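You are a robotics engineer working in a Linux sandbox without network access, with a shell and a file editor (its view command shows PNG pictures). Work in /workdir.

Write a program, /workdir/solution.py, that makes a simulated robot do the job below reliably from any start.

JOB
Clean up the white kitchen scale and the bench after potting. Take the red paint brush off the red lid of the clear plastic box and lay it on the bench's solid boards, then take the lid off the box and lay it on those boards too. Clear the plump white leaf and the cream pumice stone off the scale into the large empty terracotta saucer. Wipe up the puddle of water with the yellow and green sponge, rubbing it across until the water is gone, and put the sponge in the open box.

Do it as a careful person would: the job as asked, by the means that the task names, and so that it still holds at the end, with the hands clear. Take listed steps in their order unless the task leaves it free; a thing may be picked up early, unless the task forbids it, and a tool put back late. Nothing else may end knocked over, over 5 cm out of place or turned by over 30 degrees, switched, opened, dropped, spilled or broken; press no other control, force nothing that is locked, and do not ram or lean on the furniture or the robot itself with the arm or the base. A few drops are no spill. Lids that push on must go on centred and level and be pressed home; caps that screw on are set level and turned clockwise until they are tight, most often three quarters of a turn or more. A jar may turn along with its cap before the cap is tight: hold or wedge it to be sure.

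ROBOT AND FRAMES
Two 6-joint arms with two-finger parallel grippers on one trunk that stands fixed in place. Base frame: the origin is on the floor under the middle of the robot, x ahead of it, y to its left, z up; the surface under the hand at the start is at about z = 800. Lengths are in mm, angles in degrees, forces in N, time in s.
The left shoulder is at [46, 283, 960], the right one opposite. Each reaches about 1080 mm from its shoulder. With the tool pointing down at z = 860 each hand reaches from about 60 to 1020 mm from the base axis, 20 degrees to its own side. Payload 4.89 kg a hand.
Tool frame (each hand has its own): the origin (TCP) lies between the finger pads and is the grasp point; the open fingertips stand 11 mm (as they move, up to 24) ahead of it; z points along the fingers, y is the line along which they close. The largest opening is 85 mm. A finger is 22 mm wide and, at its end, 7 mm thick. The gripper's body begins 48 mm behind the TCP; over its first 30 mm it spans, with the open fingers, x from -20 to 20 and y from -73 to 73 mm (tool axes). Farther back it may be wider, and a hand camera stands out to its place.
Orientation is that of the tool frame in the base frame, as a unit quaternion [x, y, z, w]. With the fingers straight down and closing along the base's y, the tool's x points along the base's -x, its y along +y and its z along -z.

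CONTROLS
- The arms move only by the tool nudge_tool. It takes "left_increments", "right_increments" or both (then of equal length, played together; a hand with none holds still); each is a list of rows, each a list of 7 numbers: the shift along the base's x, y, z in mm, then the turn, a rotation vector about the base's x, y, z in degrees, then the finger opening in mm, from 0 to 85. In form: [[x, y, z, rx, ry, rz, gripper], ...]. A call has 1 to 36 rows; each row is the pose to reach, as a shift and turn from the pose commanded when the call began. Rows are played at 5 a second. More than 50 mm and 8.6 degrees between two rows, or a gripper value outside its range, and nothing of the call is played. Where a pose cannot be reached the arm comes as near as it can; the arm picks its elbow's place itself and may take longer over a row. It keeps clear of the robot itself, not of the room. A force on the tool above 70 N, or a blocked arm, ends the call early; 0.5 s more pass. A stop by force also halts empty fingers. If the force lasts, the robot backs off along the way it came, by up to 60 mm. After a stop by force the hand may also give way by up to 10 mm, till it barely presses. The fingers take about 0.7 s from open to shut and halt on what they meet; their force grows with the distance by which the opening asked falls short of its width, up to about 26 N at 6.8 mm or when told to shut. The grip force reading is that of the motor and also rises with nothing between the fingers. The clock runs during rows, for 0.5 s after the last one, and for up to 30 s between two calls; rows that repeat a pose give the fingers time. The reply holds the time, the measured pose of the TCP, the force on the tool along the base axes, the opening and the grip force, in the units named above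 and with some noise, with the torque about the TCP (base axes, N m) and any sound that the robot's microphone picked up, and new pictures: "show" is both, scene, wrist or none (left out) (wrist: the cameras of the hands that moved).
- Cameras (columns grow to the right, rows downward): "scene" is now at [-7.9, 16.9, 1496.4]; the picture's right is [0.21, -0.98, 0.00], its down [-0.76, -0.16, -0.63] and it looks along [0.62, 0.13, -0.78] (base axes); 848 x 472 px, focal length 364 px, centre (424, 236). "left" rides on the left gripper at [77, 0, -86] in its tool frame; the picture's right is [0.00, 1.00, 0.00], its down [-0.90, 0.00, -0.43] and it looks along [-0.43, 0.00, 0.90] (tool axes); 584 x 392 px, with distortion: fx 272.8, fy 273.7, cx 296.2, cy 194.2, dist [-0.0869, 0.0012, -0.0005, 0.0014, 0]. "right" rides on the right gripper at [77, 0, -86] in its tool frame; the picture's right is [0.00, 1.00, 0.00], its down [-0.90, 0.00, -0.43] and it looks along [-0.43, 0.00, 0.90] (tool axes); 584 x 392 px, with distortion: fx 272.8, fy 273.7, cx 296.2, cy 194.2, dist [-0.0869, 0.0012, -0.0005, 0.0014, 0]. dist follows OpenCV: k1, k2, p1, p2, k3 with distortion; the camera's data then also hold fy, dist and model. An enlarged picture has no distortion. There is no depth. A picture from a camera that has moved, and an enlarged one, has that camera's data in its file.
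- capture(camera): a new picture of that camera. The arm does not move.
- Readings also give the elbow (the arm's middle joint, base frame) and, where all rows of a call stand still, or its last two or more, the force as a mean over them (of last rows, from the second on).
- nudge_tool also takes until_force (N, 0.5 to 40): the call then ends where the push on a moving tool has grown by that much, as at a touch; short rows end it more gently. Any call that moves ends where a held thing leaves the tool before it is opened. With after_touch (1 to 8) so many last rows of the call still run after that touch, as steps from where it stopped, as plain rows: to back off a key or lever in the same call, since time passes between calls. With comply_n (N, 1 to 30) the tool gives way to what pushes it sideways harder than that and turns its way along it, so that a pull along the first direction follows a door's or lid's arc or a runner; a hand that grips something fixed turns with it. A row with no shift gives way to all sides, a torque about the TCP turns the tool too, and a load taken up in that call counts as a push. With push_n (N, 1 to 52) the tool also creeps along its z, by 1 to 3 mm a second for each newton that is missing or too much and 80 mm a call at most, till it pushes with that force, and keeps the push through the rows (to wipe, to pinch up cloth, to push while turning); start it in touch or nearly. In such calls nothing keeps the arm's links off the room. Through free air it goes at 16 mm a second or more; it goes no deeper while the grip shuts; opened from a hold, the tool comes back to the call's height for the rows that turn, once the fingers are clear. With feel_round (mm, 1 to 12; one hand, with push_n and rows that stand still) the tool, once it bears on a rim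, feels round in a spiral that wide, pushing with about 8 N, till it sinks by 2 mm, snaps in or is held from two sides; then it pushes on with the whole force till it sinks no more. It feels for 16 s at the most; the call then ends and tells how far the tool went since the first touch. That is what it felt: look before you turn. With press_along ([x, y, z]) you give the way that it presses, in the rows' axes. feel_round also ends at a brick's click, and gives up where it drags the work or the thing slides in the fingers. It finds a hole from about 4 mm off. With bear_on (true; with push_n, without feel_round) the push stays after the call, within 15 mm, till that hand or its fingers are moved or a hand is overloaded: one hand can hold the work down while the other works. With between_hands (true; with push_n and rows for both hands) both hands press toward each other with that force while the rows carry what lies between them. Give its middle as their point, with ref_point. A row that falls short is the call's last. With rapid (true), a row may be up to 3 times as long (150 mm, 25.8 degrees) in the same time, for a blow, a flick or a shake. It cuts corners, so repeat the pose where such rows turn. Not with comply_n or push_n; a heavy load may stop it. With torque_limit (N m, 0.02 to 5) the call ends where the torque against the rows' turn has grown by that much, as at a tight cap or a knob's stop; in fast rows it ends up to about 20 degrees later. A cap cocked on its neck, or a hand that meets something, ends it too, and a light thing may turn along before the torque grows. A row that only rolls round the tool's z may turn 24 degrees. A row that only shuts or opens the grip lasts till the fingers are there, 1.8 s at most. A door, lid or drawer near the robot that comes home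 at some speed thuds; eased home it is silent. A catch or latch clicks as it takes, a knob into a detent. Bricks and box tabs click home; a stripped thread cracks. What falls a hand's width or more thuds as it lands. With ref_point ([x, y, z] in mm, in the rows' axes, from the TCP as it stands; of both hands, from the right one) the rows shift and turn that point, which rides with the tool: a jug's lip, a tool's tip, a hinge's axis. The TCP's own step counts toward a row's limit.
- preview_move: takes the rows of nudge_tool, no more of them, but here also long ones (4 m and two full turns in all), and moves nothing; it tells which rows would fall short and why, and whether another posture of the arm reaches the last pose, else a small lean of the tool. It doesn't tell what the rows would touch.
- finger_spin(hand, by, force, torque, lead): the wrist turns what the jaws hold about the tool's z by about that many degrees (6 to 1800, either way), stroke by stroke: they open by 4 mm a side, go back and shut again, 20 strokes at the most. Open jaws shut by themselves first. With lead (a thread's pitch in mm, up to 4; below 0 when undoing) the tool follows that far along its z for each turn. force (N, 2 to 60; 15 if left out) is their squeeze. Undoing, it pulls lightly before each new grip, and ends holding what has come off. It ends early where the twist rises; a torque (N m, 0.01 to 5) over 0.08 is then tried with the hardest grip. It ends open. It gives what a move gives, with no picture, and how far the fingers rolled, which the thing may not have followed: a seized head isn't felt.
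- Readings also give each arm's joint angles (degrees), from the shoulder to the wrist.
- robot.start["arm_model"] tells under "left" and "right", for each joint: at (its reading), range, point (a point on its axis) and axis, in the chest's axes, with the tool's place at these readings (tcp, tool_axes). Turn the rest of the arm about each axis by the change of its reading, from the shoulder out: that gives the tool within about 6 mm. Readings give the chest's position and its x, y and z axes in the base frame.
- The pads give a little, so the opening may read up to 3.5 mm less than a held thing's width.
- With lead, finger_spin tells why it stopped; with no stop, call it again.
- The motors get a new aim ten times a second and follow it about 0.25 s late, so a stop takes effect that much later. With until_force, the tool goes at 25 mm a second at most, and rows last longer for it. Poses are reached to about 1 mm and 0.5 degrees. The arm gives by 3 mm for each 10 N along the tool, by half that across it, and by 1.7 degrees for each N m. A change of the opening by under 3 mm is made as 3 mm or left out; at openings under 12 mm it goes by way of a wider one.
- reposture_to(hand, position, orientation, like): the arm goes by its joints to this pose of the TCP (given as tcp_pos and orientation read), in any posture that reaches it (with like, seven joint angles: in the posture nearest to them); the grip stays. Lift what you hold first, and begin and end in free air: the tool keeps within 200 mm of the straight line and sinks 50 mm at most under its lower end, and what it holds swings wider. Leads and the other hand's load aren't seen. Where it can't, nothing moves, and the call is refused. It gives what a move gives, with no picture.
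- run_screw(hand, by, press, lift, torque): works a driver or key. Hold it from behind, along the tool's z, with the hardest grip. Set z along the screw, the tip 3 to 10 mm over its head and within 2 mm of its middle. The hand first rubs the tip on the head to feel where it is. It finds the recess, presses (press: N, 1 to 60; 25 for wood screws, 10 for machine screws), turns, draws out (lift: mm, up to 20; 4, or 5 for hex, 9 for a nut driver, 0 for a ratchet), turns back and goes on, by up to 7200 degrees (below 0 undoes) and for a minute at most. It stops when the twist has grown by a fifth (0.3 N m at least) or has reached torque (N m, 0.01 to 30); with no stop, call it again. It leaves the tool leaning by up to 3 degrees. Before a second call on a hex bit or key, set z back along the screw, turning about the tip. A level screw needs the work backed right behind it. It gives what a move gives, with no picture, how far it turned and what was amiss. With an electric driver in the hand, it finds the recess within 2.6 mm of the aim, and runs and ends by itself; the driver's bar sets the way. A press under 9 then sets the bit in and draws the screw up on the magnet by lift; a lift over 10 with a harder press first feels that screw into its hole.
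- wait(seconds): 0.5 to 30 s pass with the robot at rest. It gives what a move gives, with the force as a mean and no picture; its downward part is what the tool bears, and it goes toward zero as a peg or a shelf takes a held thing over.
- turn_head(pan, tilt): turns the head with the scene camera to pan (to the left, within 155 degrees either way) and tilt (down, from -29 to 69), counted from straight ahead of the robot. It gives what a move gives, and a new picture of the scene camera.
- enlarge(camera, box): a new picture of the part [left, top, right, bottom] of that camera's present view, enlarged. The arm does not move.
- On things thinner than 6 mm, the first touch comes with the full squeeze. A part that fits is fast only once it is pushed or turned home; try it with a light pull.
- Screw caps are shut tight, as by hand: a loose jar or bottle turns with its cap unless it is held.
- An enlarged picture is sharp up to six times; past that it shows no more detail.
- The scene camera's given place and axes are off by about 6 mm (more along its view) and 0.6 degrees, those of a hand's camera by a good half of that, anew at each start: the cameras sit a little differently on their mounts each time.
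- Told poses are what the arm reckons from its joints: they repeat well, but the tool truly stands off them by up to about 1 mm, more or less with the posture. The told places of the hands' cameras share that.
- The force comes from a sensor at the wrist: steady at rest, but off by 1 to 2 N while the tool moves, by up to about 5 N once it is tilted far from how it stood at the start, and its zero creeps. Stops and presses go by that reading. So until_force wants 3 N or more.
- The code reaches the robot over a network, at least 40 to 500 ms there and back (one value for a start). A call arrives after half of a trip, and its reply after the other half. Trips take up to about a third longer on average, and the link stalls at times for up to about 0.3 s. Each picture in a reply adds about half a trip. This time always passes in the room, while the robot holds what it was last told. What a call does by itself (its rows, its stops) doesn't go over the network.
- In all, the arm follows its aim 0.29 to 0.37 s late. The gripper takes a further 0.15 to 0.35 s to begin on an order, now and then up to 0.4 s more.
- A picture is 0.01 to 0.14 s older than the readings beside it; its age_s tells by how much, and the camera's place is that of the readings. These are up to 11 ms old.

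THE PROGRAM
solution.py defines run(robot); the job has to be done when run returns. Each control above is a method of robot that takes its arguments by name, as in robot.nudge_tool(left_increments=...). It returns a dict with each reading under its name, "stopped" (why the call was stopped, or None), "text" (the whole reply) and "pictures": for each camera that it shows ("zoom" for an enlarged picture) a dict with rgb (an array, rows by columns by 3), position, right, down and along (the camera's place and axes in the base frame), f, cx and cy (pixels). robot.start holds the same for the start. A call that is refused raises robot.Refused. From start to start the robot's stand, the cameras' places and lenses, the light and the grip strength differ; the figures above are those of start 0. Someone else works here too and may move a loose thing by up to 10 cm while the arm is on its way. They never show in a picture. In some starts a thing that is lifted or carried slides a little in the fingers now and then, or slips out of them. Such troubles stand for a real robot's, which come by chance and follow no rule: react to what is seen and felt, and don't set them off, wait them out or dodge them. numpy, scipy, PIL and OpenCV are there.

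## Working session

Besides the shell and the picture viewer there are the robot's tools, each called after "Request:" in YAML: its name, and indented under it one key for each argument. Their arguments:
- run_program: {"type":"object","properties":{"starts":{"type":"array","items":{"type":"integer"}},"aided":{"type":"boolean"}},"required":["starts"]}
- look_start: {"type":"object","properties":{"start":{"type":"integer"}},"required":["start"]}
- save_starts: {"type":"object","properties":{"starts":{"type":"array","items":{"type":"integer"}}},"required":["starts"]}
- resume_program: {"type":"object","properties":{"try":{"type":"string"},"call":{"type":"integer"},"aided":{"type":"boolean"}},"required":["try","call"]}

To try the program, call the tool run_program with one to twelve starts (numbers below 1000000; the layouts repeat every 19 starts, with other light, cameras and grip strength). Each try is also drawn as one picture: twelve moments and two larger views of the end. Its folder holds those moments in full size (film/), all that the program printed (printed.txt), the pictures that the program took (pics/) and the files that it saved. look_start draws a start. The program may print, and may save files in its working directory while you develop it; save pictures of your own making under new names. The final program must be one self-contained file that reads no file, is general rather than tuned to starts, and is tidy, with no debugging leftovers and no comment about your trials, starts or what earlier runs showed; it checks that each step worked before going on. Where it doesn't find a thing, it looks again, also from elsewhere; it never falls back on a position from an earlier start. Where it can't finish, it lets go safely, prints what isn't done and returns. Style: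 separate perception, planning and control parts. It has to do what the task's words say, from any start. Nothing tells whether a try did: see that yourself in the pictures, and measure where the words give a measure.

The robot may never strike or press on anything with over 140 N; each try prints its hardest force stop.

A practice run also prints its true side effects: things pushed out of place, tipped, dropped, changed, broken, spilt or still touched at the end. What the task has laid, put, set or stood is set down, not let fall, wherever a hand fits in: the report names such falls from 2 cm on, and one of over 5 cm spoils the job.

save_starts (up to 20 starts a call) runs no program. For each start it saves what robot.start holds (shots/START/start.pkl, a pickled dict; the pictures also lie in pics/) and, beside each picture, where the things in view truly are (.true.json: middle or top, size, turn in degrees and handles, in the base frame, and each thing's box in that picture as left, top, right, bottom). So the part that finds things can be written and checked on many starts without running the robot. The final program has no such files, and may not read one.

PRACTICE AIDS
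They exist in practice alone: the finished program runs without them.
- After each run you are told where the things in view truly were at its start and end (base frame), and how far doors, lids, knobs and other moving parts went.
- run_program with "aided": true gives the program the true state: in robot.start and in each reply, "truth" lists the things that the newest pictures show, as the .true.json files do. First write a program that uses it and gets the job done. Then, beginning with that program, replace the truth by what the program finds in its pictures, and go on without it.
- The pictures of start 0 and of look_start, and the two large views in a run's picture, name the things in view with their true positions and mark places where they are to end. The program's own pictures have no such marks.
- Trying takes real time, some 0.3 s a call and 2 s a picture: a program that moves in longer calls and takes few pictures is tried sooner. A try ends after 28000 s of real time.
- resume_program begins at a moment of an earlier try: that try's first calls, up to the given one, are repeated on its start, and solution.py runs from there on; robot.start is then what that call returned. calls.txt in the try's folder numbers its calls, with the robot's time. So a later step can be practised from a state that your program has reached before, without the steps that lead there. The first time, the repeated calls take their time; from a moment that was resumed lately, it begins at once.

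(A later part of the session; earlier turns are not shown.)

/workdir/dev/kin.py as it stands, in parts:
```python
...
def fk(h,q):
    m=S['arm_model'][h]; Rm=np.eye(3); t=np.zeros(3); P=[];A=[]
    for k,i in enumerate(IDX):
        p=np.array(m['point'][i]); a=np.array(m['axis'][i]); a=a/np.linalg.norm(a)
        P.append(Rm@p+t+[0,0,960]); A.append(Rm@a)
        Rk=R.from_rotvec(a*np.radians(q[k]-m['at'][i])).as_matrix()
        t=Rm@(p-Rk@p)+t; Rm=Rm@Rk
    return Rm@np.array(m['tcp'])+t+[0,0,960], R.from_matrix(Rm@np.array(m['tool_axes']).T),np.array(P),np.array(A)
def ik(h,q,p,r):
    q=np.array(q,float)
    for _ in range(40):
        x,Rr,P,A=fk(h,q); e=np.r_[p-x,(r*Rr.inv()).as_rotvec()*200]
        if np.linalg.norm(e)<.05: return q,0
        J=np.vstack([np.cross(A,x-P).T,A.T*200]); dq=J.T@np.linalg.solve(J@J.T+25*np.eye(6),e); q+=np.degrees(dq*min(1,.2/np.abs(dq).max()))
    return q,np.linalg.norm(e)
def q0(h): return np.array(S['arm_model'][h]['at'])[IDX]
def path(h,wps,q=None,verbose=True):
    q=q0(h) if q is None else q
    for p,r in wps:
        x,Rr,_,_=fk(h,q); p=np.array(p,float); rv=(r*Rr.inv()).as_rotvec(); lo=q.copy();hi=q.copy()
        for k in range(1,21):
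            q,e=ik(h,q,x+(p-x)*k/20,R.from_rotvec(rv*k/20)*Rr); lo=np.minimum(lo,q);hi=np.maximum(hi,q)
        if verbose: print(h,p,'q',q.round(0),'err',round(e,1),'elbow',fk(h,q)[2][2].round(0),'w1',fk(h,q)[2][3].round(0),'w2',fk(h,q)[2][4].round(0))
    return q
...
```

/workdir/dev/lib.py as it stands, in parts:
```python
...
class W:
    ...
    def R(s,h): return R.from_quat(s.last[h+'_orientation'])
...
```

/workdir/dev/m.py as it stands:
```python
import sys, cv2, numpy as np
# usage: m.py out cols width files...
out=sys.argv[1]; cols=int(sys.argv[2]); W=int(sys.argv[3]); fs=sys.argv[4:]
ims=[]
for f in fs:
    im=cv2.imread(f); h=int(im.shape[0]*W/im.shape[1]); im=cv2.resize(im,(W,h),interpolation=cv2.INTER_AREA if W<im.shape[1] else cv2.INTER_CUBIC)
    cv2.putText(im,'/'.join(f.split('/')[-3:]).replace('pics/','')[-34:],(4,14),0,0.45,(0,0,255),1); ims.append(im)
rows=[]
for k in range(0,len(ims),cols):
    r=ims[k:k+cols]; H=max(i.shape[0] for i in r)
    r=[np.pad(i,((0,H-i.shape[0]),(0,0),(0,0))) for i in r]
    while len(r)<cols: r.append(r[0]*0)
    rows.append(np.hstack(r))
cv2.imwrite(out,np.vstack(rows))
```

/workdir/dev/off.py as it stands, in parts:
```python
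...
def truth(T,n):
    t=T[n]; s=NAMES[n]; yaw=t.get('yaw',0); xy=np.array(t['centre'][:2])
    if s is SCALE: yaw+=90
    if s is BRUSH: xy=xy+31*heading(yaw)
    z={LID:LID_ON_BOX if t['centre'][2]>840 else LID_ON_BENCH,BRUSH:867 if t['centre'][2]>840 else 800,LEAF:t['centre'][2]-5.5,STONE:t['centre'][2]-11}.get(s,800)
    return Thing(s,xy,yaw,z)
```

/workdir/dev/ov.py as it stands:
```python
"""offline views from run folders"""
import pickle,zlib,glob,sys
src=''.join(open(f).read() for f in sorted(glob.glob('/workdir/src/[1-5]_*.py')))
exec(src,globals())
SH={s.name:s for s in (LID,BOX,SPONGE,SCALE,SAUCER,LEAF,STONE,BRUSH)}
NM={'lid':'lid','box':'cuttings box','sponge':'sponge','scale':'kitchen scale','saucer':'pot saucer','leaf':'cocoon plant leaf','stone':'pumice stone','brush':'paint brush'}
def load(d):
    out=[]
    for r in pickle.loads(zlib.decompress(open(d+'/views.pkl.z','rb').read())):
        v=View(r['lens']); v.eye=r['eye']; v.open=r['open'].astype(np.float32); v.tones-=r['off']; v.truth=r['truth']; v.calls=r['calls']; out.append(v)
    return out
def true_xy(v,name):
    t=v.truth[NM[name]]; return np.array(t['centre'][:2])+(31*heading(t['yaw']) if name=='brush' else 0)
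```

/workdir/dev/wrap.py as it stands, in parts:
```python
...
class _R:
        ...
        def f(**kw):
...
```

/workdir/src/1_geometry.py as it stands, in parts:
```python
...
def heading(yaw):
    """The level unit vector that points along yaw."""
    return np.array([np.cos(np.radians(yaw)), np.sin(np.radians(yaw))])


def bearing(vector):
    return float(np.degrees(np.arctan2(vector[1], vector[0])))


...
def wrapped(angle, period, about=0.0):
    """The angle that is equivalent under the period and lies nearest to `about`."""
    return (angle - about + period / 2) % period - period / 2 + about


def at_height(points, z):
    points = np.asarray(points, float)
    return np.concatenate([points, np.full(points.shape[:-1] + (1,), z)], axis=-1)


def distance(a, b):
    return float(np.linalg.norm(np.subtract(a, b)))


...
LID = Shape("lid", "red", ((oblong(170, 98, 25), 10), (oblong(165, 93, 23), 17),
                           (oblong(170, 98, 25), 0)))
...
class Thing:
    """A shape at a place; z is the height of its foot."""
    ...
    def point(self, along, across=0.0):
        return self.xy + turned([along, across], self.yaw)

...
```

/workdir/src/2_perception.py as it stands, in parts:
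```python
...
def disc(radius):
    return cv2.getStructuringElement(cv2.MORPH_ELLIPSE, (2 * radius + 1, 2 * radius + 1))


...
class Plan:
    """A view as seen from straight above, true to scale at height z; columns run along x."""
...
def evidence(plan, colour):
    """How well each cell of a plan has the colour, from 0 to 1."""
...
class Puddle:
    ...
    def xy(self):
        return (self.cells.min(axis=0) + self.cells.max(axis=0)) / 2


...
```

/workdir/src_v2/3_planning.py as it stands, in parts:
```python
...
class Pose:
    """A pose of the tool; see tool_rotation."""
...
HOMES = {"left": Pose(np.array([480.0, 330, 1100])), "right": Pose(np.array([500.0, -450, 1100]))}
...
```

```bash
cd /workdir; ls runs/024_start26/pics | tail -4; ls runs/024_start28/pics | sed -n 18,26p; python3 dev/m.py viz/a.png 3 500 $(ls runs/024_start26/pics/*right.png | sed -n 18,20p) $(ls runs/024_start27/pics/*right.png | sed -n 17,19p) $(ls runs/024_start28/pics/*right.png | sed -n 15,17p)
```

```text
227_right.json
227_right.png
229_right.json
229_right.png
023_right.png
026_right.json
026_right.png
040_right.json
040_right.png
044_right.json
044_right.png
048_right.json
048_right.png
```

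View /workdir/viz/a.png

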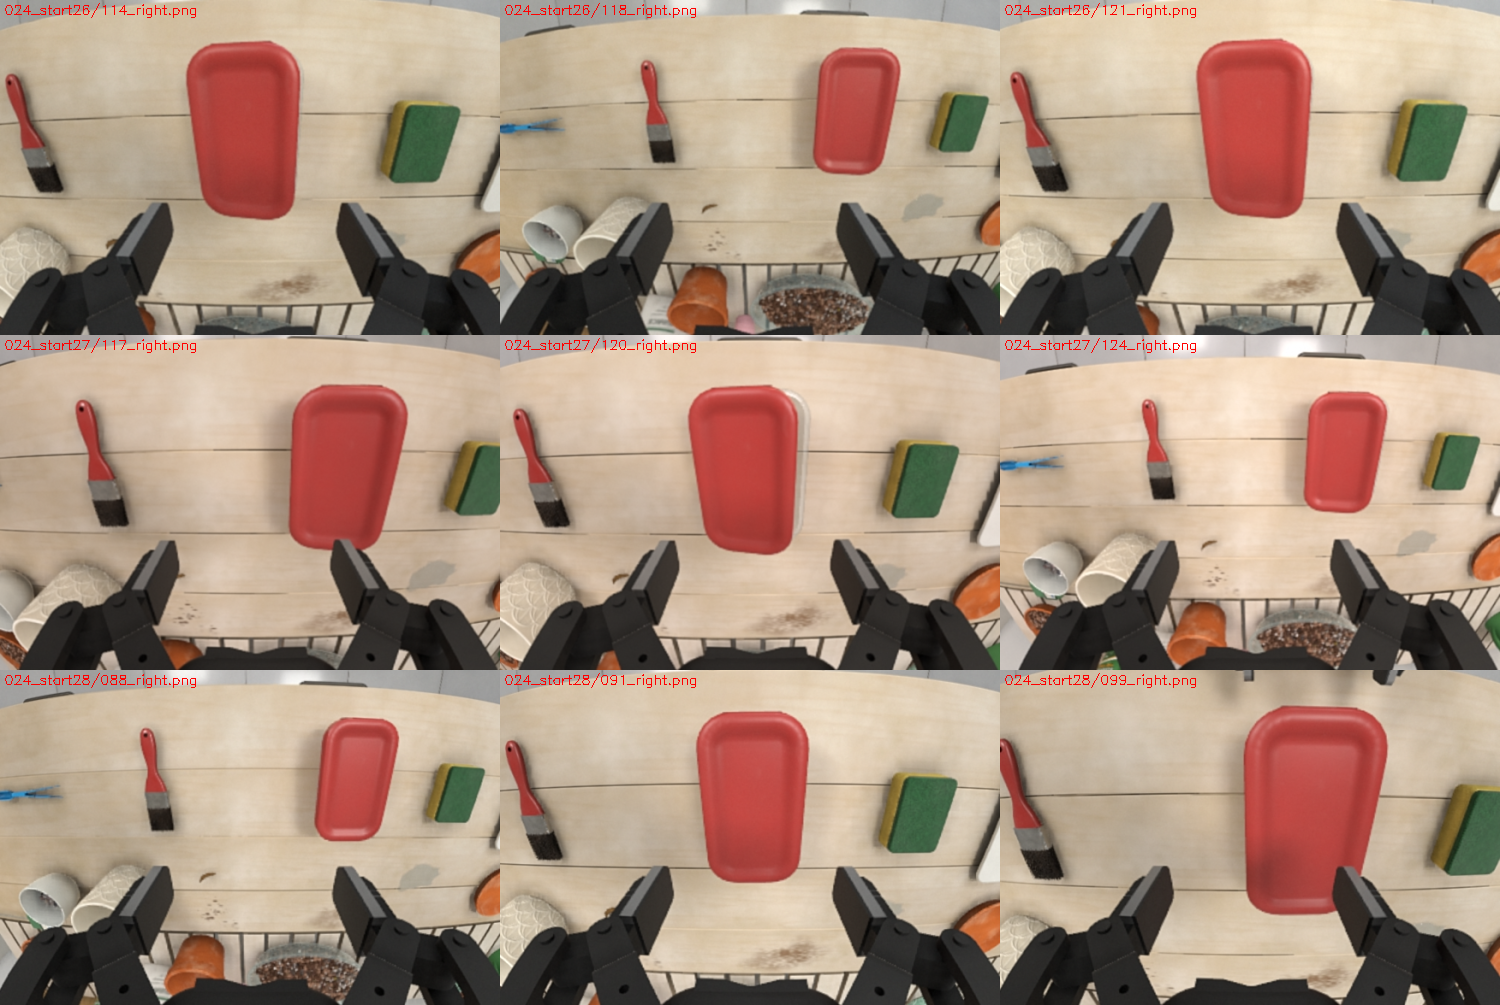

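```bash
cd /workdir; grep -l "left the tool" runs/*/log.txt; for f in $(grep -l "left the tool" runs/*/log.txt); do echo "== $f"; grep -B4 -A2 "left the tool" $f | grep -v capture | cut -c1-170; done
```

```text
runs/018_start5/log.txt
runs/019_start14/log.txt
runs/020_start6/log.txt
runs/022_start14/log.txt
runs/023_start21/log.txt
runs/024_start23/log.txt
runs/024_start25/log.txt
== runs/018_start5/log.txt
23 t65 r 9 [ 697. -259.  895.] gap 58.0 gf 0.1 F [0.6, -0.1, 0.2] 
24 t67 r 3 [ 697. -259.  895.] gap 38.5 gf 28.6 F [0.5, 0.2, 0.6] 
25 t69 r 3 [ 697. -259.  911.] gap 38.5 gf 27.8 F [0.0, -0.1, -0.3] 
      true paint brush [667.0, -265.0, 872.0] -> [667.0, -265.0, 889.0] 11.0 1
26 t71 r 19 [ 694. -354.  886.] gap 16.9 gf 1.6 F [-0.1, 0.1, 0.3] stopped in row 7 (right hand): the held thing left the tool; the commanded pose is now the measured one
      true paint brush [667.0, -265.0, 889.0] -> [673.0, -344.0, 806.0] -1.0 0
27 t72 r 4 [ 694. -354. 1000.] gap 0.0 gf 23.5 F [0.1, -0.5, -0.3] 
== runs/019_start14/log.txt
52 t116 r 8 [ 650. -341.  896.] gap 12.0 gf 25.5 F [0.0, -0.4, -0.2] heard: pop
      true lid [651.0, -299.0, 859.0] -> [650.0, -299.0, 867.0] 0.0 0
53 t117 r 4 [ 649. -340.  926.] gap 12.0 gf 25.8 F [0.4, -0.2, -0.3] 
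      true lid [650.0, -299.0, 867.0] -> [650.0, -298.0, 897.0] 0.0 0
54 t119 r 13 [ 655. -432.  925.] gap 0.0 gf 20.5 F [0.3, 0.0, 0.2] stopped in row 6 (right hand): the held thing left the tool; the commanded pose is now the measured one
      true lid [650.0, -298.0, 897.0] -> [660.0, -375.0, 842.0] 14.0 48
55 t120 r 1 [ 655. -433.  950.] gap 0.0 gf 20.8 F [0.3, 0.0, -0.1] 
== runs/020_start6/log.txt
      true sponge [847.0, -163.0, 822.0] -> [849.0, -163.0, 817.0] None None
19 t312 r 1 [ 802. -163.  849.] gap 24.8 gf 3.0 F [-1.1, 3.0, 2.6] 
20 t315 r 11 [803. -38. 847.] gap 24.8 gf 2.6 F [-1.1, 0.5, 2.1] 
      true sponge [848.0, -164.0, 816.0] -> [852.0, -51.0, 819.0] None None
21 t317 r 11 [ 803. -158.  848.] gap 24.4 gf 0.1 F [-1.1, 2.1, 0.7] stopped in row 11 (right hand): the held thing left the tool; the commanded pose is now the measured o
      true sponge [852.0, -51.0, 819.0] -> [845.0, -107.0, 820.0] None None
22 t319 r 4 [ 802. -158.  888.] gap 24.1 gf 0.0 F [-0.7, 1.8, -0.6] 
--
      true sponge [847.0, -162.0, 822.0] -> [848.0, -162.0, 817.0] None None
41 t351 r 1 [ 803. -164.  848.] gap 24.8 gf 2.9 F [-2.1, 2.4, 3.2] 
42 t354 r 11 [803. -37. 848.] gap 24.8 gf 1.9 F [-0.6, 0.0, 2.8] 
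      true sponge [849.0, -163.0, 816.0] -> [853.0, -50.0, 819.0] None None
43 t357 r 11 [ 803. -163.  847.] gap 24.1 gf 0.0 F [-0.9, 2.7, 1.4] stopped in row 11 (right hand): the held thing left the tool; the commanded pose is now the measured o
      true sponge [853.0, -50.0, 819.0] -> [854.0, -129.0, 819.0] None None
44 t358 r 4 [ 803. -163.  887.] gap 24.1 gf 0.0 F [-0.6, 1.9, -0.2] 
--
62 t390 r 11 [803. -38. 848.] gap 25.2 gf 3.1 F [-0.8, 0.0, 3.1] 
      true sponge [848.0, -162.0, 816.0] -> [851.0, -47.0, 818.0] None None
63 t393 r 11 [ 803. -163.  848.] gap 24.8 gf 2.8 F [-0.7, 3.6, 2.4] 
      true sponge [851.0, -47.0, 818.0] -> [853.0, -153.0, 819.0] None None
64 t395 r 11 [803. -54. 847.] gap 23.7 gf 0.5 F [-0.9, 1.2, 1.2] stopped in row 10 (right hand): the held thing left the tool; the commanded pose is now the measured one
      true sponge [853.0, -153.0, 819.0] -> [848.0, -103.0, 822.0] None None
65 t397 r 4 [803. -54. 887.] gap 23.7 gf 0.1 F [-0.9, 1.7, 0.1] 
== runs/022_start14/log.txt
55 t110 r 3 [ 650. -340.  919.] gap 12.0 gf 25.9 F [0.8, 0.1, 0.3] 
      true lid [651.0, -297.0, 868.0] -> [651.0, -297.0, 890.0] 0.0 0
56 t110 r 1 [ 650. -341.  925.] gap 12.0 gf 25.5 F [0.7, -0.2, 0.2] 
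      true lid [651.0, -297.0, 890.0] -> [651.0, -298.0, 896.0] -1.0 0
57 t113 r 13 [ 658. -482.  865.] gap 0.0 gf 20.5 F [0.1, 0.2, 0.6] stopped in row 12 (right hand): the held thing left the tool; the commanded pose is now the measured on
      true lid [651.0, -298.0, 896.0] -> [658.0, -423.0, 813.0] 0.0 3
58 t115 r 4 [ 658. -482.  905.] gap 0.0 gf 20.4 F [0.0, -0.6, 0.1] 
== runs/023_start21/log.txt
86 t172 r 8 [ 650. -342.  897.] gap 11.9 gf 20.4 F [0.4, -0.2, 0.1] heard: pop
      true lid [650.0, -299.0, 859.0] -> [650.0, -299.0, 868.0] 1.0 0
87 t173 r 3 [ 650. -342.  918.] gap 11.9 gf 20.3 F [0.7, -0.2, 0.2] 
      true lid [650.0, -299.0, 868.0] -> [650.0, -299.0, 889.0] 1.0 0
88 t174 r 1 [ 650. -342.  926.] gap 0.0 gf 15.7 F [0.7, -0.4, 0.1] stopped in row 1 (right hand): the held thing left the tool; the commanded pose is now the measured one
      true lid [650.0, -299.0, 889.0] -> [651.0, -291.0, 868.0] 1.0 11
89 t175 r 1 [ 650. -342.  950.] gap 0.0 gf 15.6 F [0.6, -0.5, 0.1] 
== runs/024_start23/log.txt
56 t124 r 9 [ 700. -349.  826.] gap 58.3 gf 0.0 F [0.1, -0.2, 0.4] 
57 t125 r 3 [ 700. -349.  826.] gap 38.3 gf 32.5 F [0.1, 0.1, 0.4] 
58 t127 r 3 [ 699. -349.  842.] gap 38.3 gf 32.7 F [0.0, 0.0, -0.8] 
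      true paint brush [668.0, -349.0, 806.0] -> [668.0, -349.0, 823.0] 1.0 0
59 t129 r 10 [ 693. -478.  842.] gap 0.0 gf 26.2 F [0.0, -0.3, -0.1] stopped in row 7 (right hand): the held thing left the tool; the commanded pose is now the measured o
      true paint brush [668.0, -349.0, 823.0] -> [666.0, -410.0, 806.0] 4.0 0
60 t131 r 4 [ 693. -478.  883.] gap 0.0 gf 26.7 F [-0.4, -0.3, -0.4] 
--
222 t443 r 1 [ 659. -192.  843.] gap 29.5 gf 0.0 F [-0.3, -0.1, 0.1] 
223 t445 r 3 [ 659. -192.  843.] gap 12.1 gf 32.2 F [-0.5, 0.2, 0.1] 
224 t448 r 11 [ 659. -192.  926.] gap 12.1 gf 32.6 F [-0.4, -0.1, -0.8] 
      true lid [656.0, -149.0, 813.0] -> [656.0, -149.0, 896.0] 6.0 3
225 t452 r 15 [ 664. -381.  865.] gap 0.0 gf 25.9 F [-0.2, 0.3, -0.2] stopped in row 15 (right hand): the held thing left the tool; the commanded pose is now the measured
      true lid [656.0, -149.0, 896.0] -> [661.0, -334.0, 813.0] 6.0 3
226 t453 r 4 [ 663. -380.  904.] gap 0.0 gf 26.8 F [-0.1, -0.2, -0.3] 
== runs/024_start25/log.txt
23 t53 r 9 [ 698. -311.  894.] gap 58.5 gf 0.2 F [-0.1, -0.3, 0.6] 
24 t55 r 3 [ 698. -311.  894.] gap 38.2 gf 38.1 F [0.1, -0.4, 0.7] 
25 t57 r 3 [ 698. -311.  911.] gap 38.2 gf 36.9 F [0.1, -0.6, -0.6] 
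      true paint brush [667.0, -316.0, 873.0] -> [667.0, -316.0, 890.0] 10.0 1
26 t59 r 14 [ 696. -398.  911.] gap 22.2 gf 1.9 F [-0.1, 0.0, 0.5] stopped in row 6 (right hand): the held thing left the tool; the commanded pose is now the measured one
      true paint brush [667.0, -316.0, 890.0] -> [647.0, -416.0, 807.0] -67.0 179
FAKE SLIP
```

```bash
cd /workdir; n=$(grep -n "FAKE SLIP" runs/024_start23/log.txt | sed -n 2p | cut -d: -f1); sed -n "$((n-1)),$((n+190))p" runs/024_start23/log.txt | cut -c1-130 | grep -v "capture\|gap 8[45]"
```

```text
      true lid [650.0, -198.0, 896.0] -> [651.0, -277.0, 843.0] 13.0 50
FAKE SLIP
113 t233 r 1 [ 658. -365.  950.] gap 22.0 gf 0.1 F [-0.4, -0.2, -0.3] 
      true lid [652.0, -280.0, 843.0] -> [659.0, -282.0, 838.0] 3.0 40
   LOC lid [ 657. -273.] yaw 3 z 805 s 0.58 err [-1.7  8.8] -0
   LOC lid [ 659. -288.] yaw 3 z 851 s 0.85 err [ 0.3 -6.3] 0
   LOC lid [ 657. -273.] yaw 3 z 805 s 0.58 err [-1.7  8.7] -0
   LOC lid [ 658. -279.] yaw 9 z 805 s 0.77 err [-1.2  3.2] 6
125 t264 r 16 [ 649. -175.  915.] gap 0.0 gf 26.6 F [-0.4, 0.0, 0.5] 
126 t270 r 24 [ 648. -175.  828.] gap 0.0 gf 23.4 F [-0.2, 0.0, 1.3] stopped in row 24 (right hand): TOUCH
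127 t271 r 3 [ 648. -175.  828.] gap 0.0 gf 22.9 F [-0.9, -0.4, 4.5] 
128 t274 r 12 [ 644. -130.  828.] gap 0.0 gf 22.9 F [-0.2, -1.5, 2.0] 
      true cuttings box [651.0, -197.0, 830.0] -> [648.0, -153.0, 830.0] 2.0 0
      true lid [659.0, -280.0, 838.0] -> [661.0, -235.0, 838.0] 6.0 40
129 t277 r 9 [ 644. -130.  913.] gap 0.0 gf 26.5 F [-0.1, -0.3, -0.1] 
   LOC box [ 646. -147.] yaw 7 z 800 s 0.52 err [-1.6  6.2] 5
   LOC box [ 647. -152.] yaw 2 z 800 s 0.58 err [-1.2  0.9] -0
   LOC lid [ 660. -226.] yaw 6 z 805 s 0.75 err [-1.   7.9] 0
   LOC lid [ 660. -231.] yaw 12 z 805 s 0.76 err [-1.   2.9] 6
142 t297 r 15 [ 643. -130.  914.] gap 0.0 gf 27.1 F [-0.4, -0.1, 0.2] 
143 t302 r 24 [ 644. -130.  828.] gap 0.0 gf 23.2 F [-0.8, -0.1, 1.1] stopped in row 24 (right hand): TOUCH
144 t304 r 3 [ 644. -130.  828.] gap 0.0 gf 22.9 F [-1.7, -0.1, 4.2] 
145 t307 r 12 [636. -86. 828.] gap 0.0 gf 23.1 F [-0.1, -2.1, 3.4] 
      true cuttings box [648.0, -150.0, 830.0] -> [644.0, -108.0, 830.0] 6.0 0
      true lid [662.0, -232.0, 838.0] -> [662.0, -188.0, 838.0] 9.0 40
146 t310 r 9 [635. -85. 914.] gap 0.0 gf 26.6 F [-0.3, -0.2, -0.3] 
   LOC box [ 643. -107.] yaw 5 z 800 s 0.58 err [-0.5  0.3] -1
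   LOC box [ 643. -107.] yaw 5 z 800 s 0.59 err [-0.4  0.3] -1
   LOC lid [ 660. -179.] yaw 10 z 805 s 0.78 err [-1.9  9.3] -0
   LOC lid [ 661. -185.] yaw 16 z 805 s 0.75 err [-1.3  3. ] 6
162 t331 r 7 [ 673. -226.  893.] gap 30.1 gf 0.1 F [0.1, -0.4, -0.1] 
   LOC lid [ 654. -170.] yaw 20 z 805 s 0.48 err [-7.7 18.2] 10
   LOC lid [ 662. -181.] yaw 10 z 851 s 0.80 err [-0.1  6.7] 0
   LOC lid [ 654. -170.] yaw 20 z 805 s 0.48 err [-7.7 18.1] 10
164 t336 r 3 [ 669. -210.  893.] gap 30.1 gf 0.1 F [-0.1, -0.2, -0.2] 
   LOC lid [ 654. -164.] yaw 10 z 805 s 0.50 err [-7.9 24. ] 0
   LOC lid [ 665. -193.] yaw 10 z 851 s 0.78 err [ 2.8 -5.4] 0
   LOC lid [ 654. -164.] yaw 10 z 805 s 0.50 err [-7.8 23.9] -0
166 t341 r 4 [ 662. -206.  893.] gap 30.1 gf 0.1 F [-0.2, -0.3, 0.3] 
   LOC lid [ 658. -175.] yaw 16 z 805 s 0.66 err [-4.3 13.2] 6
   LOC lid [ 664. -193.] yaw 10 z 851 s 0.74 err [ 1.7 -5.3] 0
   LOC lid [ 658. -175.] yaw 16 z 805 s 0.66 err [-4.1 13.1] 6
168 t346 r 3 [ 669. -216.  893.] gap 30.1 gf 0.1 F [-0.3, 0.1, 0.1] 
   LOC lid [ 656. -172.] yaw 19 z 805 s 0.52 err [-6.3 16.4] 9
   LOC lid [ 661. -178.] yaw 12 z 851 s 0.76 err [-1.3 10.2] 2
   LOC lid [ 655. -171.] yaw 19 z 805 s 0.52 err [-6.5 16.5] 9
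170 t351 r 2 [ 669. -212.  888.] gap 30.1 gf 0.0 F [-0.5, -0.4, 0.2] 
171 t353 r 7 [ 669. -212.  865.] gap 30.1 gf 0.0 F [0.2, -0.2, 0.4] stopped in row 7 (right hand): TOUCH
172 t354 r 30 [ 670. -212.  864.] gap 30.1 gf 0.0 F [0.2, -0.6, 1.1] stopped in row 5 (right hand): TOUCH
173 t356 r 1 [ 670. -212.  865.] gap 30.1 gf 0.1 F [-0.1, 0.1, -0.1] 
174 t357 r 3 [ 670. -212.  865.] gap 0.0 gf 25.9 F [-0.1, -0.1, -0.2] 
175 t360 r 13 [ 670. -212.  851.] gap 0.0 gf 26.0 F [-0.1, 0.0, 0.3] stopped in row 7 (right hand): TOUCH
176 t361 r 3 [ 670. -212.  852.] gap 14.0 gf 0.1 F [0.4, -0.5, 2.1] 
      true lid [661.0, -186.0, 838.0] -> [658.0, -180.0, 839.0] 10.0 42
177 t363 r 5 [ 669. -212.  901.] gap 14.0 gf 0.1 F [-0.1, -0.2, -0.5] 
178 t364 r 2 [ 669. -212.  949.] gap 14.0 gf 0.1 F [-0.2, -0.2, -0.2] 
   LOC lid [ 655. -171.] yaw 10 z 805 s 0.81 err [-2.6  8.7] 0
   LOC lid [ 657. -177.] yaw 18 z 805 s 0.73 err [-0.7  2.9] 8
186 t378 r 15 [638. -85. 915.] gap 0.0 gf 25.3 F [-0.5, 0.2, -0.2] 
187 t384 r 24 [639. -84. 828.] gap 0.0 gf 23.4 F [-0.5, -0.5, 0.9] stopped in row 24 (right hand): TOUCH
188 t385 r 3 [638. -84. 828.] gap 0.0 gf 23.2 F [-0.4, -0.5, 4.7] 
189 t388 r 12 [629. -42. 828.] gap 0.0 gf 23.6 F [0.3, -2.9, 5.1] 
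      true cuttings box [642.0, -105.0, 830.0] -> [636.0, -63.0, 830.0] 7.0 0
      true sponge [670.0, 0.0, 816.0] -> [666.0, 12.0, 816.0] None None
      true lid [658.0, -180.0, 839.0] -> [657.0, -143.0, 838.0] 11.0 40
190 t391 r 9 [629. -41. 913.] gap 0.0 gf 25.1 F [-0.1, 0.1, 0.2] 
   LOC box [634. -56.] yaw 12 z 800 s 0.53 err [-2.2  6.3] 5
   LOC box [634. -56.] yaw 12 z 800 s 0.58 err [-2.1  5.7] 5
   LOC lid [ 655. -134.] yaw 11 z 805 s 0.81 err [-2.   8.3] 0
   LOC lid [ 656. -139.] yaw 18 z 805 s 0.75 err [-1.1  2.7] 7
203 t410 r 14 [628. -34. 914.] gap 0.0 gf 26.6 F [-0.7, 0.0, 0.6] 
204 t413 r 24 [628. -33. 885.] gap 0.0 gf 25.9 F [-0.2, 0.1, 1.3] stopped in row 10 (right hand): TOUCH
205 t415 r 3 [628. -33. 885.] gap 0.0 gf 23.0 F [-1.3, 0.2, 4.8] 
206 t418 r 12 [616.  10. 875.] gap 0.0 gf 22.5 F [0.1, -0.8, 0.7] 
      true cuttings box [636.0, -62.0, 830.0] -> [632.0, -42.0, 845.0] 5.0 31
      true sponge [666.0, 13.0, 816.0] -> [663.0, 31.0, 816.0] None None
      true lid [657.0, -141.0, 838.0] -> [655.0, -146.0, 813.0] 5.0 3
207 t420 r 4 [616.  10. 915.] gap 0.0 gf 26.8 F [0.2, -0.3, 0.1] 
      true cuttings box [632.0, -42.0, 845.0] -> [633.0, -58.0, 830.0] 5.0 0
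      true lid [655.0, -146.0, 813.0] -> [656.0, -151.0, 813.0] 7.0 3
   LOC box [631. -48.] yaw 6 z 800 s 0.45 err [-1.7 10.3] 1
   LOC lid [ 655. -151.] yaw 7 z 805 s 0.95 err [-1.4  0.1] -0
217 t433 r 6 [ 659. -193.  893.] gap 29.5 gf 0.0 F [-0.5, -0.1, 0.3] 
   LOC lid [ 655. -149.] yaw 5 z 805 s 0.91 err [-0.7  1.8] -2
219 t435 r 2 [ 658. -191.  888.] gap 29.5 gf 0.1 F [-0.1, 0.1, 0.2] 
220 t438 r 7 [ 659. -192.  858.] gap 29.5 gf 0.0 F [-0.4, -0.3, 0.0] 
221 t442 r 22 [ 659. -192.  842.] gap 29.5 gf 0.1 F [-0.1, 0.1, 1.1] stopped in row 18 (right hand): TOUCH
222 t443 r 1 [ 659. -192.  843.] gap 29.5 gf 0.0 F [-0.3, -0.1, 0.1] 
223 t445 r 3 [ 659. -192.  843.] gap 12.1 gf 32.2 F [-0.5, 0.2, 0.1] 
224 t448 r 11 [ 659. -192.  926.] gap 12.1 gf 32.6 F [-0.4, -0.1, -0.8] 
      true lid [656.0, -149.0, 813.0] -> [656.0, -149.0, 896.0] 6.0 3
225 t452 r 15 [ 664. -381.  865.] gap 0.0 gf 25.9 F [-0.2, 0.3, -0.2] stopped in row 15 (right hand): the held thing left the tool
      true lid [656.0, -149.0, 896.0] -> [661.0, -334.0, 813.0] 6.0 3
226 t453 r 4 [ 663. -380.  904.] gap 0.0 gf 26.8 F [-0.1, -0.2, -0.3] 
227 t455 r 2 [ 663. -380.  950.] gap 0.0 gf 27.1 F [-0.1, 0.0, -0.6] 
   LOC lid [ 659. -333.] yaw 6 z 805 s 0.94 err [-1.7  1.1] -0
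   LOC lid [ 660. -334.] yaw 7 z 805 s 0.95 err [-1.3  0.2] 1
   LOC lid [ 660. -334.] yaw 6 z 805 s 0.95 err [-1.4  0.2] 0
241 t472 r 6 [ 665. -376.  894.] gap 30.1 gf 0.1 F [-0.4, 0.0, 0.2] 
   LOC lid [ 660. -333.] yaw 5 z 805 s 0.92 err [-0.7  1.4] -1
243 t474 r 2 [ 664. -376.  889.] gap 30.1 gf 0.1 F [-0.8, 0.2, 0.6] 
244 t476 r 7 [ 664. -376.  858.] gap 30.1 gf 0.1 F [-0.3, -0.4, 0.2] 
245 t481 r 22 [ 664. -375.  842.] gap 30.4 gf 0.5 F [-0.1, -0.3, 0.6] stopped in row 18 (right hand): TOUCH
246 t482 r 1 [ 664. -375.  844.] gap 30.4 gf 0.1 F [-0.4, 0.0, 0.1] 
247 t484 r 3 [ 664. -375.  844.] gap 0.0 gf 24.5 F [0.0, 0.1, -0.1] 
      true lid [661.0, -334.0, 813.0] -> [668.0, -313.0, 813.0] -1.0 3
248 t486 r 6 [ 664. -376.  826.] gap 0.0 gf 24.5 F [-0.3, -0.4, 0.0] 
249 t488 r 3 [ 664. -376.  826.] gap 14.0 gf 0.1 F [0.0, 0.0, 0.1] 
      true lid [668.0, -313.0, 813.0] -> [667.0, -306.0, 813.0] -1.0 3
250 t490 r 5 [ 664. -376.  877.] gap 14.0 gf 0.0 F [-0.5, -0.1, 0.0] 
251 t491 r 2 [ 664. -375.  950.] gap 14.0 gf 0.1 F [-0.3, -0.3, 0.0] 
   LOC lid [ 666. -304.] yaw -2 z 805 s 0.92 err [-0.9  1.8] -1
   LOC lid [ 665. -305.] yaw -1 z 805 s 0.95 err [-1.5  0.8] -0
   LOC lid [ 666. -305.] yaw -1 z 805 s 0.95 err [-1.3  0.6] -0
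265 t508 r 6 [ 665. -349.  893.] gap 30.4 gf 0.0 F [0.1, 0.1, 0.1] 
   LOC lid [ 667. -304.] yaw -3 z 805 s 0.91 err [-0.3  1.9] -2
267 t510 r 2 [ 665. -348.  888.] gap 30.4 gf 0.1 F [-0.3, 0.1, 0.3] 
268 t512 r 7 [ 665. -348.  858.] gap 30.4 gf 0.1 F [-0.4, -0.3, -0.1] 
269 t517 r 22 [ 665. -348.  842.] gap 30.4 gf 0.2 F [-0.3, 0.3, 1.0] stopped in row 18 (right hand): TOUCH
270 t518 r 1 [ 665. -348.  843.] gap 30.4 gf 0.2 F [-0.2, -0.1, 0.7] 
271 t520 r 3 [ 666. -348.  843.] gap 12.1 gf 32.3 F [-0.4, 0.0, 0.4] 
```

```bash
cd /workdir; cat > dev/t11.py <<'E'
import sys,time; sys.path.insert(0,'dev')
from ov import *
from scipy.optimize import least_squares
BODY=np.vstack([at_height(o,h) for o,h in LID.layers])
def corners(p):
    x,y,yaw,z,roll=p[:5]; pitch=p[5] if len(p)>5 else 0
    return np.array([x,y,z])+Rotation.from_euler('ZYX',[yaw,pitch,-roll],degrees=True).apply(BODY)
def fit(view,near,n=5):
    plan=Plan(view,near,240,850,1.0)
    labels,count=ndimage.label((evidence(plan,'red')>0.5)&plan.seen)
    if not count: return
    patch=labels==1+np.argmax(np.bincount(labels.ravel())[1:]); cells=plan.xy[patch]
    if len(cells)<1500: return
    ways=heading(np.arange(0,360,10)); reach=cells@ways
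    clear=cv2.erode(plan.seen.astype(np.uint8),disc(3),borderValue=0)[patch][reach.argmax(0)]>0
    far=reach.max(0)
    def mis(p):
        r=corners(p)-view.eye; f=view.eye[:2]+r[:,:2]*(850-view.eye[2])/r[:,2:]
        d=(f@ways).max(0)-far
        return np.where(clear,d,np.minimum(d,0))
    yaw=bearing(np.linalg.eigh(np.cov(cells.T))[1][:,1]); yaw=wrapped(yaw,180)+180
    F=sorted((least_squares(mis,[*cells.mean(0),yaw,845,r]+[0]*(n-5)) for r in (-45,-10,10,45,85)),key=lambda f:f.cost)
    alt=[f for f in F if abs(f.x[4]-F[0].x[4])>8]
    return F[0].x,np.sqrt(2*F[0].cost/36),clear.mean(),alt and (alt[0].x[4].round(),np.sqrt(2*alt[0].cost/36).round(1))
for d in sys.argv[2:]:
    for k,v in enumerate(load('runs/'+d)):
        c=[c for c in v.calls if c[0]=='lid']
        if not c or v.eye[2]>1300: continue
        t=v.truth['lid']
        if distance(t['centre'][:2],c[0][2])>130 or (t['tilt']<2 and k<12): continue
        r=fit(v,c[0][2],int(sys.argv[1]))
        if r is None: print(d,k,'none'); continue
        p,rms,cl,alt=r; cen=corners(p).mean(0)
        print(d,k,'eye',v.eye[2].round(),'true',t['centre'],t['yaw'],t['tilt'],'| err',(cen-t['centre']).round(),'yaw %.0f roll %.0f'%(wrapped(p[2],180),p[4]),p[5:].round(),'rms %.1f clear %.2f'%(rms,cl),alt)
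E
python3 dev/t11.py 5 024_start23 024_start26 024_start27 024_start28 | awk 'NR%2' | head -70
```

```text
024_start23 12 eye 1081.0 true [650.0, -200.0, 859.0] 1.0 0 | err [ 1.  0. -1.] yaw 1 roll -0 [] rms 0.7 clear 1.00 []
024_start23 18 eye 1030.0 true [650.0, -200.0, 859.0] 1.0 0 | err [ 1.  1. -0.] yaw -0 roll 1 [] rms 0.5 clear 0.81 []
024_start23 20 eye 1080.0 true [659.0, -282.0, 838.0] 3.0 40 | err [ 0.  0. -2.] yaw 4 roll 42 [] rms 0.5 clear 0.75 []
024_start23 24 eye 1079.0 true [661.0, -234.0, 838.0] 6.0 40 | err [ 1. -1. -2.] yaw 6 roll 42 [] rms 0.5 clear 0.89 (np.float64(-30.0), np.float64(4.7))
024_start23 28 eye 1079.0 true [662.0, -188.0, 838.0] 10.0 40 | err [ 0.  0. -2.] yaw 9 roll 42 [] rms 0.5 clear 0.83 (np.float64(-32.0), np.float64(4.9))
024_start23 30 eye 984.0 true [662.0, -188.0, 838.0] 10.0 40 | err [ 1. -1. -1.] yaw 9 roll 44 [] rms 0.6 clear 0.67 (np.float64(8.0), np.float64(1.2))
024_start23 32 eye 984.0 true [662.0, -188.0, 838.0] 10.0 40 | err [-0. -1. -5.] yaw 7 roll 41 [] rms 0.7 clear 0.61 (np.float64(-27.0), np.float64(2.3))
024_start23 34 eye 1081.0 true [658.0, -180.0, 839.0] 10.0 42 | err [ 1. -0. -2.] yaw 10 roll 45 [] rms 0.5 clear 1.00 (np.float64(-36.0), np.float64(4.5))
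024_start23 38 eye 1080.0 true [657.0, -142.0, 838.0] 11.0 40 | err [ 1.  0. -3.] yaw 11 roll 42 [] rms 0.5 clear 0.94 (np.float64(-33.0), np.float64(4.9))
024_start23 41 eye 1080.0 true [656.0, -151.0, 813.0] 7.0 3 | err [  1.  -0. -12.] yaw 7 roll 181 [] rms 0.5 clear 1.00 (np.float64(1.0), np.float64(0.6))
024_start23 43 eye 1081.0 true [661.0, -334.0, 813.0] 6.0 3 | err [-0.  2. -5.] yaw 5 roll -0 [] rms 0.5 clear 1.00 []
024_start23 45 eye 1081.0 true [661.0, -334.0, 813.0] 6.0 3 | err [ 1.  0. -6.] yaw 6 roll 1 [] rms 0.5 clear 1.00 []
024_start23 47 eye 1080.0 true [667.0, -306.0, 813.0] -1.0 3 | err [ 1.  4. -4.] yaw -3 roll -4 [] rms 0.6 clear 1.00 []
024_start23 49 eye 1080.0 true [667.0, -306.0, 813.0] -1.0 3 | err [ 1.  1. -5.] yaw -2 roll -0 [] rms 0.5 clear 1.00 []
024_start23 51 eye 1080.0 true [660.0, -338.0, 813.0] 6.0 3 | err [ 1.  0. -5.] yaw 6 roll 1 [] rms 0.6 clear 1.00 []
024_start26 13 eye 1025.0 true [701.0, -249.0, 859.0] 0.0 0 | err [-1.  2.  1.] yaw 1 roll 1 [] rms 0.5 clear 0.78 []
024_start26 15 eye 1075.0 true [701.0, -256.0, 865.0] 1.0 10 | err [ 1. -0. -2.] yaw 2 roll 11 [] rms 0.5 clear 1.00 []
024_start26 17 eye 1025.0 true [701.0, -256.0, 865.0] 1.0 10 | err [ 1. -0.  1.] yaw 1 roll 17 [] rms 0.5 clear 0.72 []
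024_start26 19 eye 1075.0 true [701.0, -259.0, 865.0] 0.0 10 | err [ 1.  0. -2.] yaw 1 roll 11 [] rms 0.5 clear 1.00 []
024_start26 21 eye 1024.0 true [701.0, -259.0, 865.0] 0.0 10 | err [ 1. -2.  2.] yaw 0 roll 22 [] rms 0.5 clear 0.72 []
024_start26 23 eye 1075.0 true [701.0, -252.0, 865.0] 0.0 11 | err [ 1. -0. -2.] yaw 1 roll 12 [] rms 0.5 clear 1.00 []
024_start26 25 eye 1024.0 true [701.0, -252.0, 865.0] 0.0 11 | err [ 0.  3. -2.] yaw -1 roll 5 [] rms 1.1 clear 0.78 []
024_start26 27 eye 1075.0 true [702.0, -245.0, 865.0] 0.0 11 | err [ 1. -0. -2.] yaw 1 roll 12 [] rms 0.5 clear 1.00 []
024_start26 29 eye 1024.0 true [702.0, -245.0, 865.0] 0.0 11 | err [-0.  3. -2.] yaw -1 roll 4 [] rms 1.1 clear 0.78 []
024_start26 31 eye 1075.0 true [703.0, -238.0, 865.0] 0.0 11 | err [ 1.  0. -2.] yaw 1 roll 12 [] rms 0.5 clear 1.00 []
024_start26 33 eye 1025.0 true [703.0, -238.0, 865.0] 0.0 11 | err [ 1. -1.  2.] yaw 0 roll 22 [] rms 0.4 clear 0.72 []
024_start27 13 eye 1032.0 true [651.0, -201.0, 859.0] 1.0 0 | err [ 0. -1. -1.] yaw 1 roll 0 [] rms 0.5 clear 0.81 []
024_start27 15 eye 1083.0 true [653.0, -218.0, 867.0] 2.0 13 | err [ 1. -3. -5.] yaw 3 roll 14 [] rms 0.6 clear 1.00 (np.float64(193.0), np.float64(0.6))
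024_start27 17 eye 1033.0 true [653.0, -218.0, 867.0] 2.0 13 | err [ 1. -3. -0.] yaw 1 roll 23 [] rms 0.6 clear 0.72 []
024_start27 19 eye 1083.0 true [652.0, -215.0, 865.0] 2.0 13 | err [ 2. -3. -4.] yaw 3 roll 13 [] rms 0.5 clear 1.00 []
024_start27 21 eye 1033.0 true [652.0, -215.0, 865.0] 2.0 13 | err [ 2. -4.  1.] yaw 2 roll 24 [] rms 0.5 clear 0.72 []
024_start27 23 eye 1083.0 true [652.0, -208.0, 864.0] 2.0 13 | err [ 2. -3. -3.] yaw 3 roll 13 [] rms 0.5 clear 1.00 []
024_start27 25 eye 1033.0 true [652.0, -208.0, 864.0] 2.0 13 | err [ 2. -4.  2.] yaw 2 roll 24 [] rms 0.4 clear 0.72 []
024_start27 27 eye 1083.0 true [652.0, -208.0, 864.0] 2.0 14 | err [ 2. -3. -3.] yaw 3 roll 15 [] rms 0.6 clear 1.00 []
024_start27 29 eye 1083.0 true [652.0, -210.0, 863.0] 1.0 16 | err [ 2. -2. -3.] yaw 2 roll 17 [] rms 0.5 clear 0.89 []
024_start27 31 eye 1033.0 true [652.0, -210.0, 863.0] 1.0 16 | err [ 2. -3.  1.] yaw 1 roll 23 [] rms 0.4 clear 0.72 []
024_start28 14 eye 1029.0 true [650.0, -250.0, 859.0] 1.0 0 | err [1. 2. 1.] yaw 0 roll -0 [] rms 0.5 clear 0.83 []
024_start28 16 eye 1079.0 true [652.0, -332.0, 849.0] 6.0 90 | err [ 1.  2. -4.] yaw 5 roll 92 [] rms 0.7 clear 0.81 (np.float64(-62.0), np.float64(1.8))
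024_start28 21 eye 1079.0 true [652.0, -332.0, 849.0] 6.0 90 | err [-0.  9. -2.] yaw 7 roll -81 [] rms 0.8 clear 1.00 (np.float64(91.0), np.float64(1.1))
024_start28 30 eye 1080.0 true [652.0, -332.0, 849.0] 6.0 90 | err [-20.   8.  45.] yaw 4 roll -78 [] rms 0.3 clear 0.50 (np.float64(90.0), np.float64(0.3))
024_start28 34 eye 1080.0 true [652.0, -332.0, 849.0] 6.0 90 | err [-1.  9. -1.] yaw 7 roll -81 [] rms 1.0 clear 1.00 (np.float64(90.0), np.float64(1.1))
024_start28 44 eye 1079.0 true [652.0, -332.0, 849.0] 6.0 90 | err [ 0.  9. -3.] yaw 8 roll -79 [] rms 0.7 clear 1.00 (np.float64(91.0), np.float64(1.0))
024_start28 56 eye 1079.0 true [652.0, -332.0, 849.0] 6.0 90 | err [-17.  -8.  40.] yaw 9 roll 90 [] rms 0.3 clear 0.53 (np.float64(-80.0), np.float64(0.6))
024_start28 60 eye 1079.0 true [652.0, -332.0, 849.0] 6.0 90 | err [-1.  9. -2.] yaw 7 roll -81 [] rms 1.0 clear 1.00 (np.float64(90.0), np.float64(1.2))
024_start28 70 eye 1080.0 true [652.0, -332.0, 849.0] 6.0 90 | err [ 0.  9. -3.] yaw 8 roll -79 [] rms 0.9 clear 1.00 (np.float64(91.0), np.float64(1.2))
024_start28 82 eye 1079.0 true [652.0, -332.0, 849.0] 6.0 90 | err [-16.  -8.  39.] yaw 10 roll 90 [] rms 0.3 clear 0.53 (np.float64(-79.0), np.float64(0.7))
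024_start28 87 eye 1079.0 true [652.0, -332.0, 849.0] 6.0 90 | err [-1.  9. -2.] yaw 7 roll -81 [] rms 1.1 clear 1.00 (np.float64(91.0), np.float64(1.3))
024_start28 96 eye 1079.0 true [652.0, -332.0, 849.0] 6.0 90 | err [-0.  9. -2.] yaw 8 roll -80 [] rms 0.7 clear 1.00 (np.float64(91.0), np.float64(1.1))
024_start28 108 eye 1080.0 true [652.0, -332.0, 849.0] 6.0 90 | err [-16.  -8.  40.] yaw 10 roll 90 [] rms 0.2 clear 0.53 (np.float64(-80.0), np.float64(0.8))
024_start28 112 eye 1080.0 true [652.0, -332.0, 849.0] 6.0 90 | err [-0.  9. -2.] yaw 7 roll -81 [] rms 0.9 clear 1.00 (np.float64(91.0), np.float64(1.2))
024_start28 122 eye 1079.0 true [652.0, -332.0, 849.0] 6.0 90 | err [ 0.  9. -3.] yaw 8 roll -79 [] rms 0.8 clear 1.00 (np.float64(91.0), np.float64(1.2))
024_start28 134 eye 1080.0 true [652.0, -332.0, 849.0] 6.0 90 | err [-18.  -8.  43.] yaw 10 roll 90 [] rms 0.3 clear 0.50 (np.float64(-78.0), np.float64(0.4))
024_start28 138 eye 1080.0 true [652.0, -332.0, 849.0] 6.0 90 | err [-1.  9. -2.] yaw 7 roll -81 [] rms 1.0 clear 1.00 (np.float64(91.0), np.float64(1.2))
```

```bash
cd /workdir; cat > /tmp/k.py <<'E'
import sys; sys.path.insert(0,'dev')
from kin import *
exec(''.join(open(f).read() for f in ['src/1_geometry.py','src/3_planning.py']))
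LO=np.array([-170,-95,8,-66,-170,-172]);HI=np.array([170,112,164,273,170,172])
def chk(way):
    q=q0('left'); 
    for i,p in enumerate(way):
        x,Rr,_,_=fk('left',q); rv=(p.rotation*Rr.inv()).as_rotvec()
        for k in range(1,11):
            q,e=ik('left',q,x+(p.position-x)*k/10,R.from_rotvec(rv*k/10)*Rr)
            if e>1 or (q<LO).any() or (q>HI).any(): return 'X%d'%i
    return 'q%d'%q[2]
for name in 'old','new':
  print(name)
  for yaw in (-12,0,12):
    for x in (620,650,700,750,800):
        out=[]
        for y in (-100,-200,-250,-300,-350,-400):
            b=Thing(LID,np.array([x,y],float),yaw,800)
            def pose(back,z,pitch,side=0): return Pose(at_height(b.point(-back,side),z),yaw-180,pitch)
            if name=='old': way=[HOMES['left'],Pose(np.array([520.0,y+200,1000]),-90),pose(150,1000,0),pose(150,900,-65),pose(115,848,-65),pose(52,820,-65)]
            else: way=[HOMES['left'],Pose(np.array([520.0,y+250,1000]),-90),pose(150,980,-30,110),pose(150,900,-65),pose(115,848,-65),pose(52,820,-65)]
            out.append(chk(way))
        print(yaw,x,out)
E
python3 /tmp/k.py
```

```text
old
-12 620 ['q104', 'q88', 'q79', 'q69', 'q57', 'X2']
-12 650 ['q101', 'q85', 'q76', 'q66', 'q53', 'X2']
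-12 700 ['q95', 'q79', 'q70', 'q59', 'X2', 'X2']
-12 750 ['q89', 'q72', 'q63', 'X2', 'X2', 'X2']
-12 800 ['q81', 'q64', 'q54', 'X2', 'X2', 'X2']
0 620 ['q98', 'q81', 'q71', 'q60', 'q46', 'X2']
0 650 ['q94', 'q78', 'q68', 'q56', 'X2', 'X2']
0 700 ['q89', 'q71', 'q61', 'q48', 'X2', 'X2']
0 750 ['q82', 'q64', 'q53', 'X2', 'X2', 'X2']
0 800 ['q74', 'q55', 'X2', 'X2', 'X2', 'X2']
12 620 ['q91', 'q73', 'q62', 'q49', 'X2', 'X2']
12 650 ['q87', 'q69', 'q58', 'q44', 'X2', 'X2']
12 700 ['q81', 'q62', 'q50', 'X2', 'X2', 'X2']
12 750 ['q74', 'q54', 'X2', 'X2', 'X2', 'X2']
12 800 ['q66', 'X2', 'X2', 'X2', 'X2', 'X2']
new
-12 620 ['q104', 'q88', 'q79', 'q69', 'q57', 'q43']
-12 650 ['q101', 'q85', 'q76', 'q66', 'q53', 'q37']
-12 700 ['q95', 'q79', 'q70', 'q59', 'q45', 'q26']
-12 750 ['q89', 'q72', 'q63', 'q51', 'q35', 'X5']
-12 800 ['q81', 'q64', 'q54', 'q40', 'q18', 'X5']
0 620 ['q98', 'q81', 'q71', 'q60', 'q46', 'q25']
0 650 ['q94', 'q78', 'q68', 'q56', 'q41', 'q16']
0 700 ['q89', 'q71', 'q61', 'q48', 'q30', 'X5']
0 750 ['q82', 'q64', 'q53', 'q38', 'q10', 'X4']
0 800 ['q74', 'q55', 'q42', 'q23', 'X5', 'X3']
12 620 ['q91', 'q73', 'q62', 'q49', 'q31', 'X4']
12 650 ['q87', 'q69', 'q58', 'q44', 'q23', 'X3']
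12 700 ['q81', 'q62', 'q50', 'q34', 'X5', 'X3']
12 750 ['q74', 'q54', 'q40', 'q17', 'X4', 'X3']
12 800 ['q66', 'q43', 'q25', 'X5', 'X3', 'X3']
```

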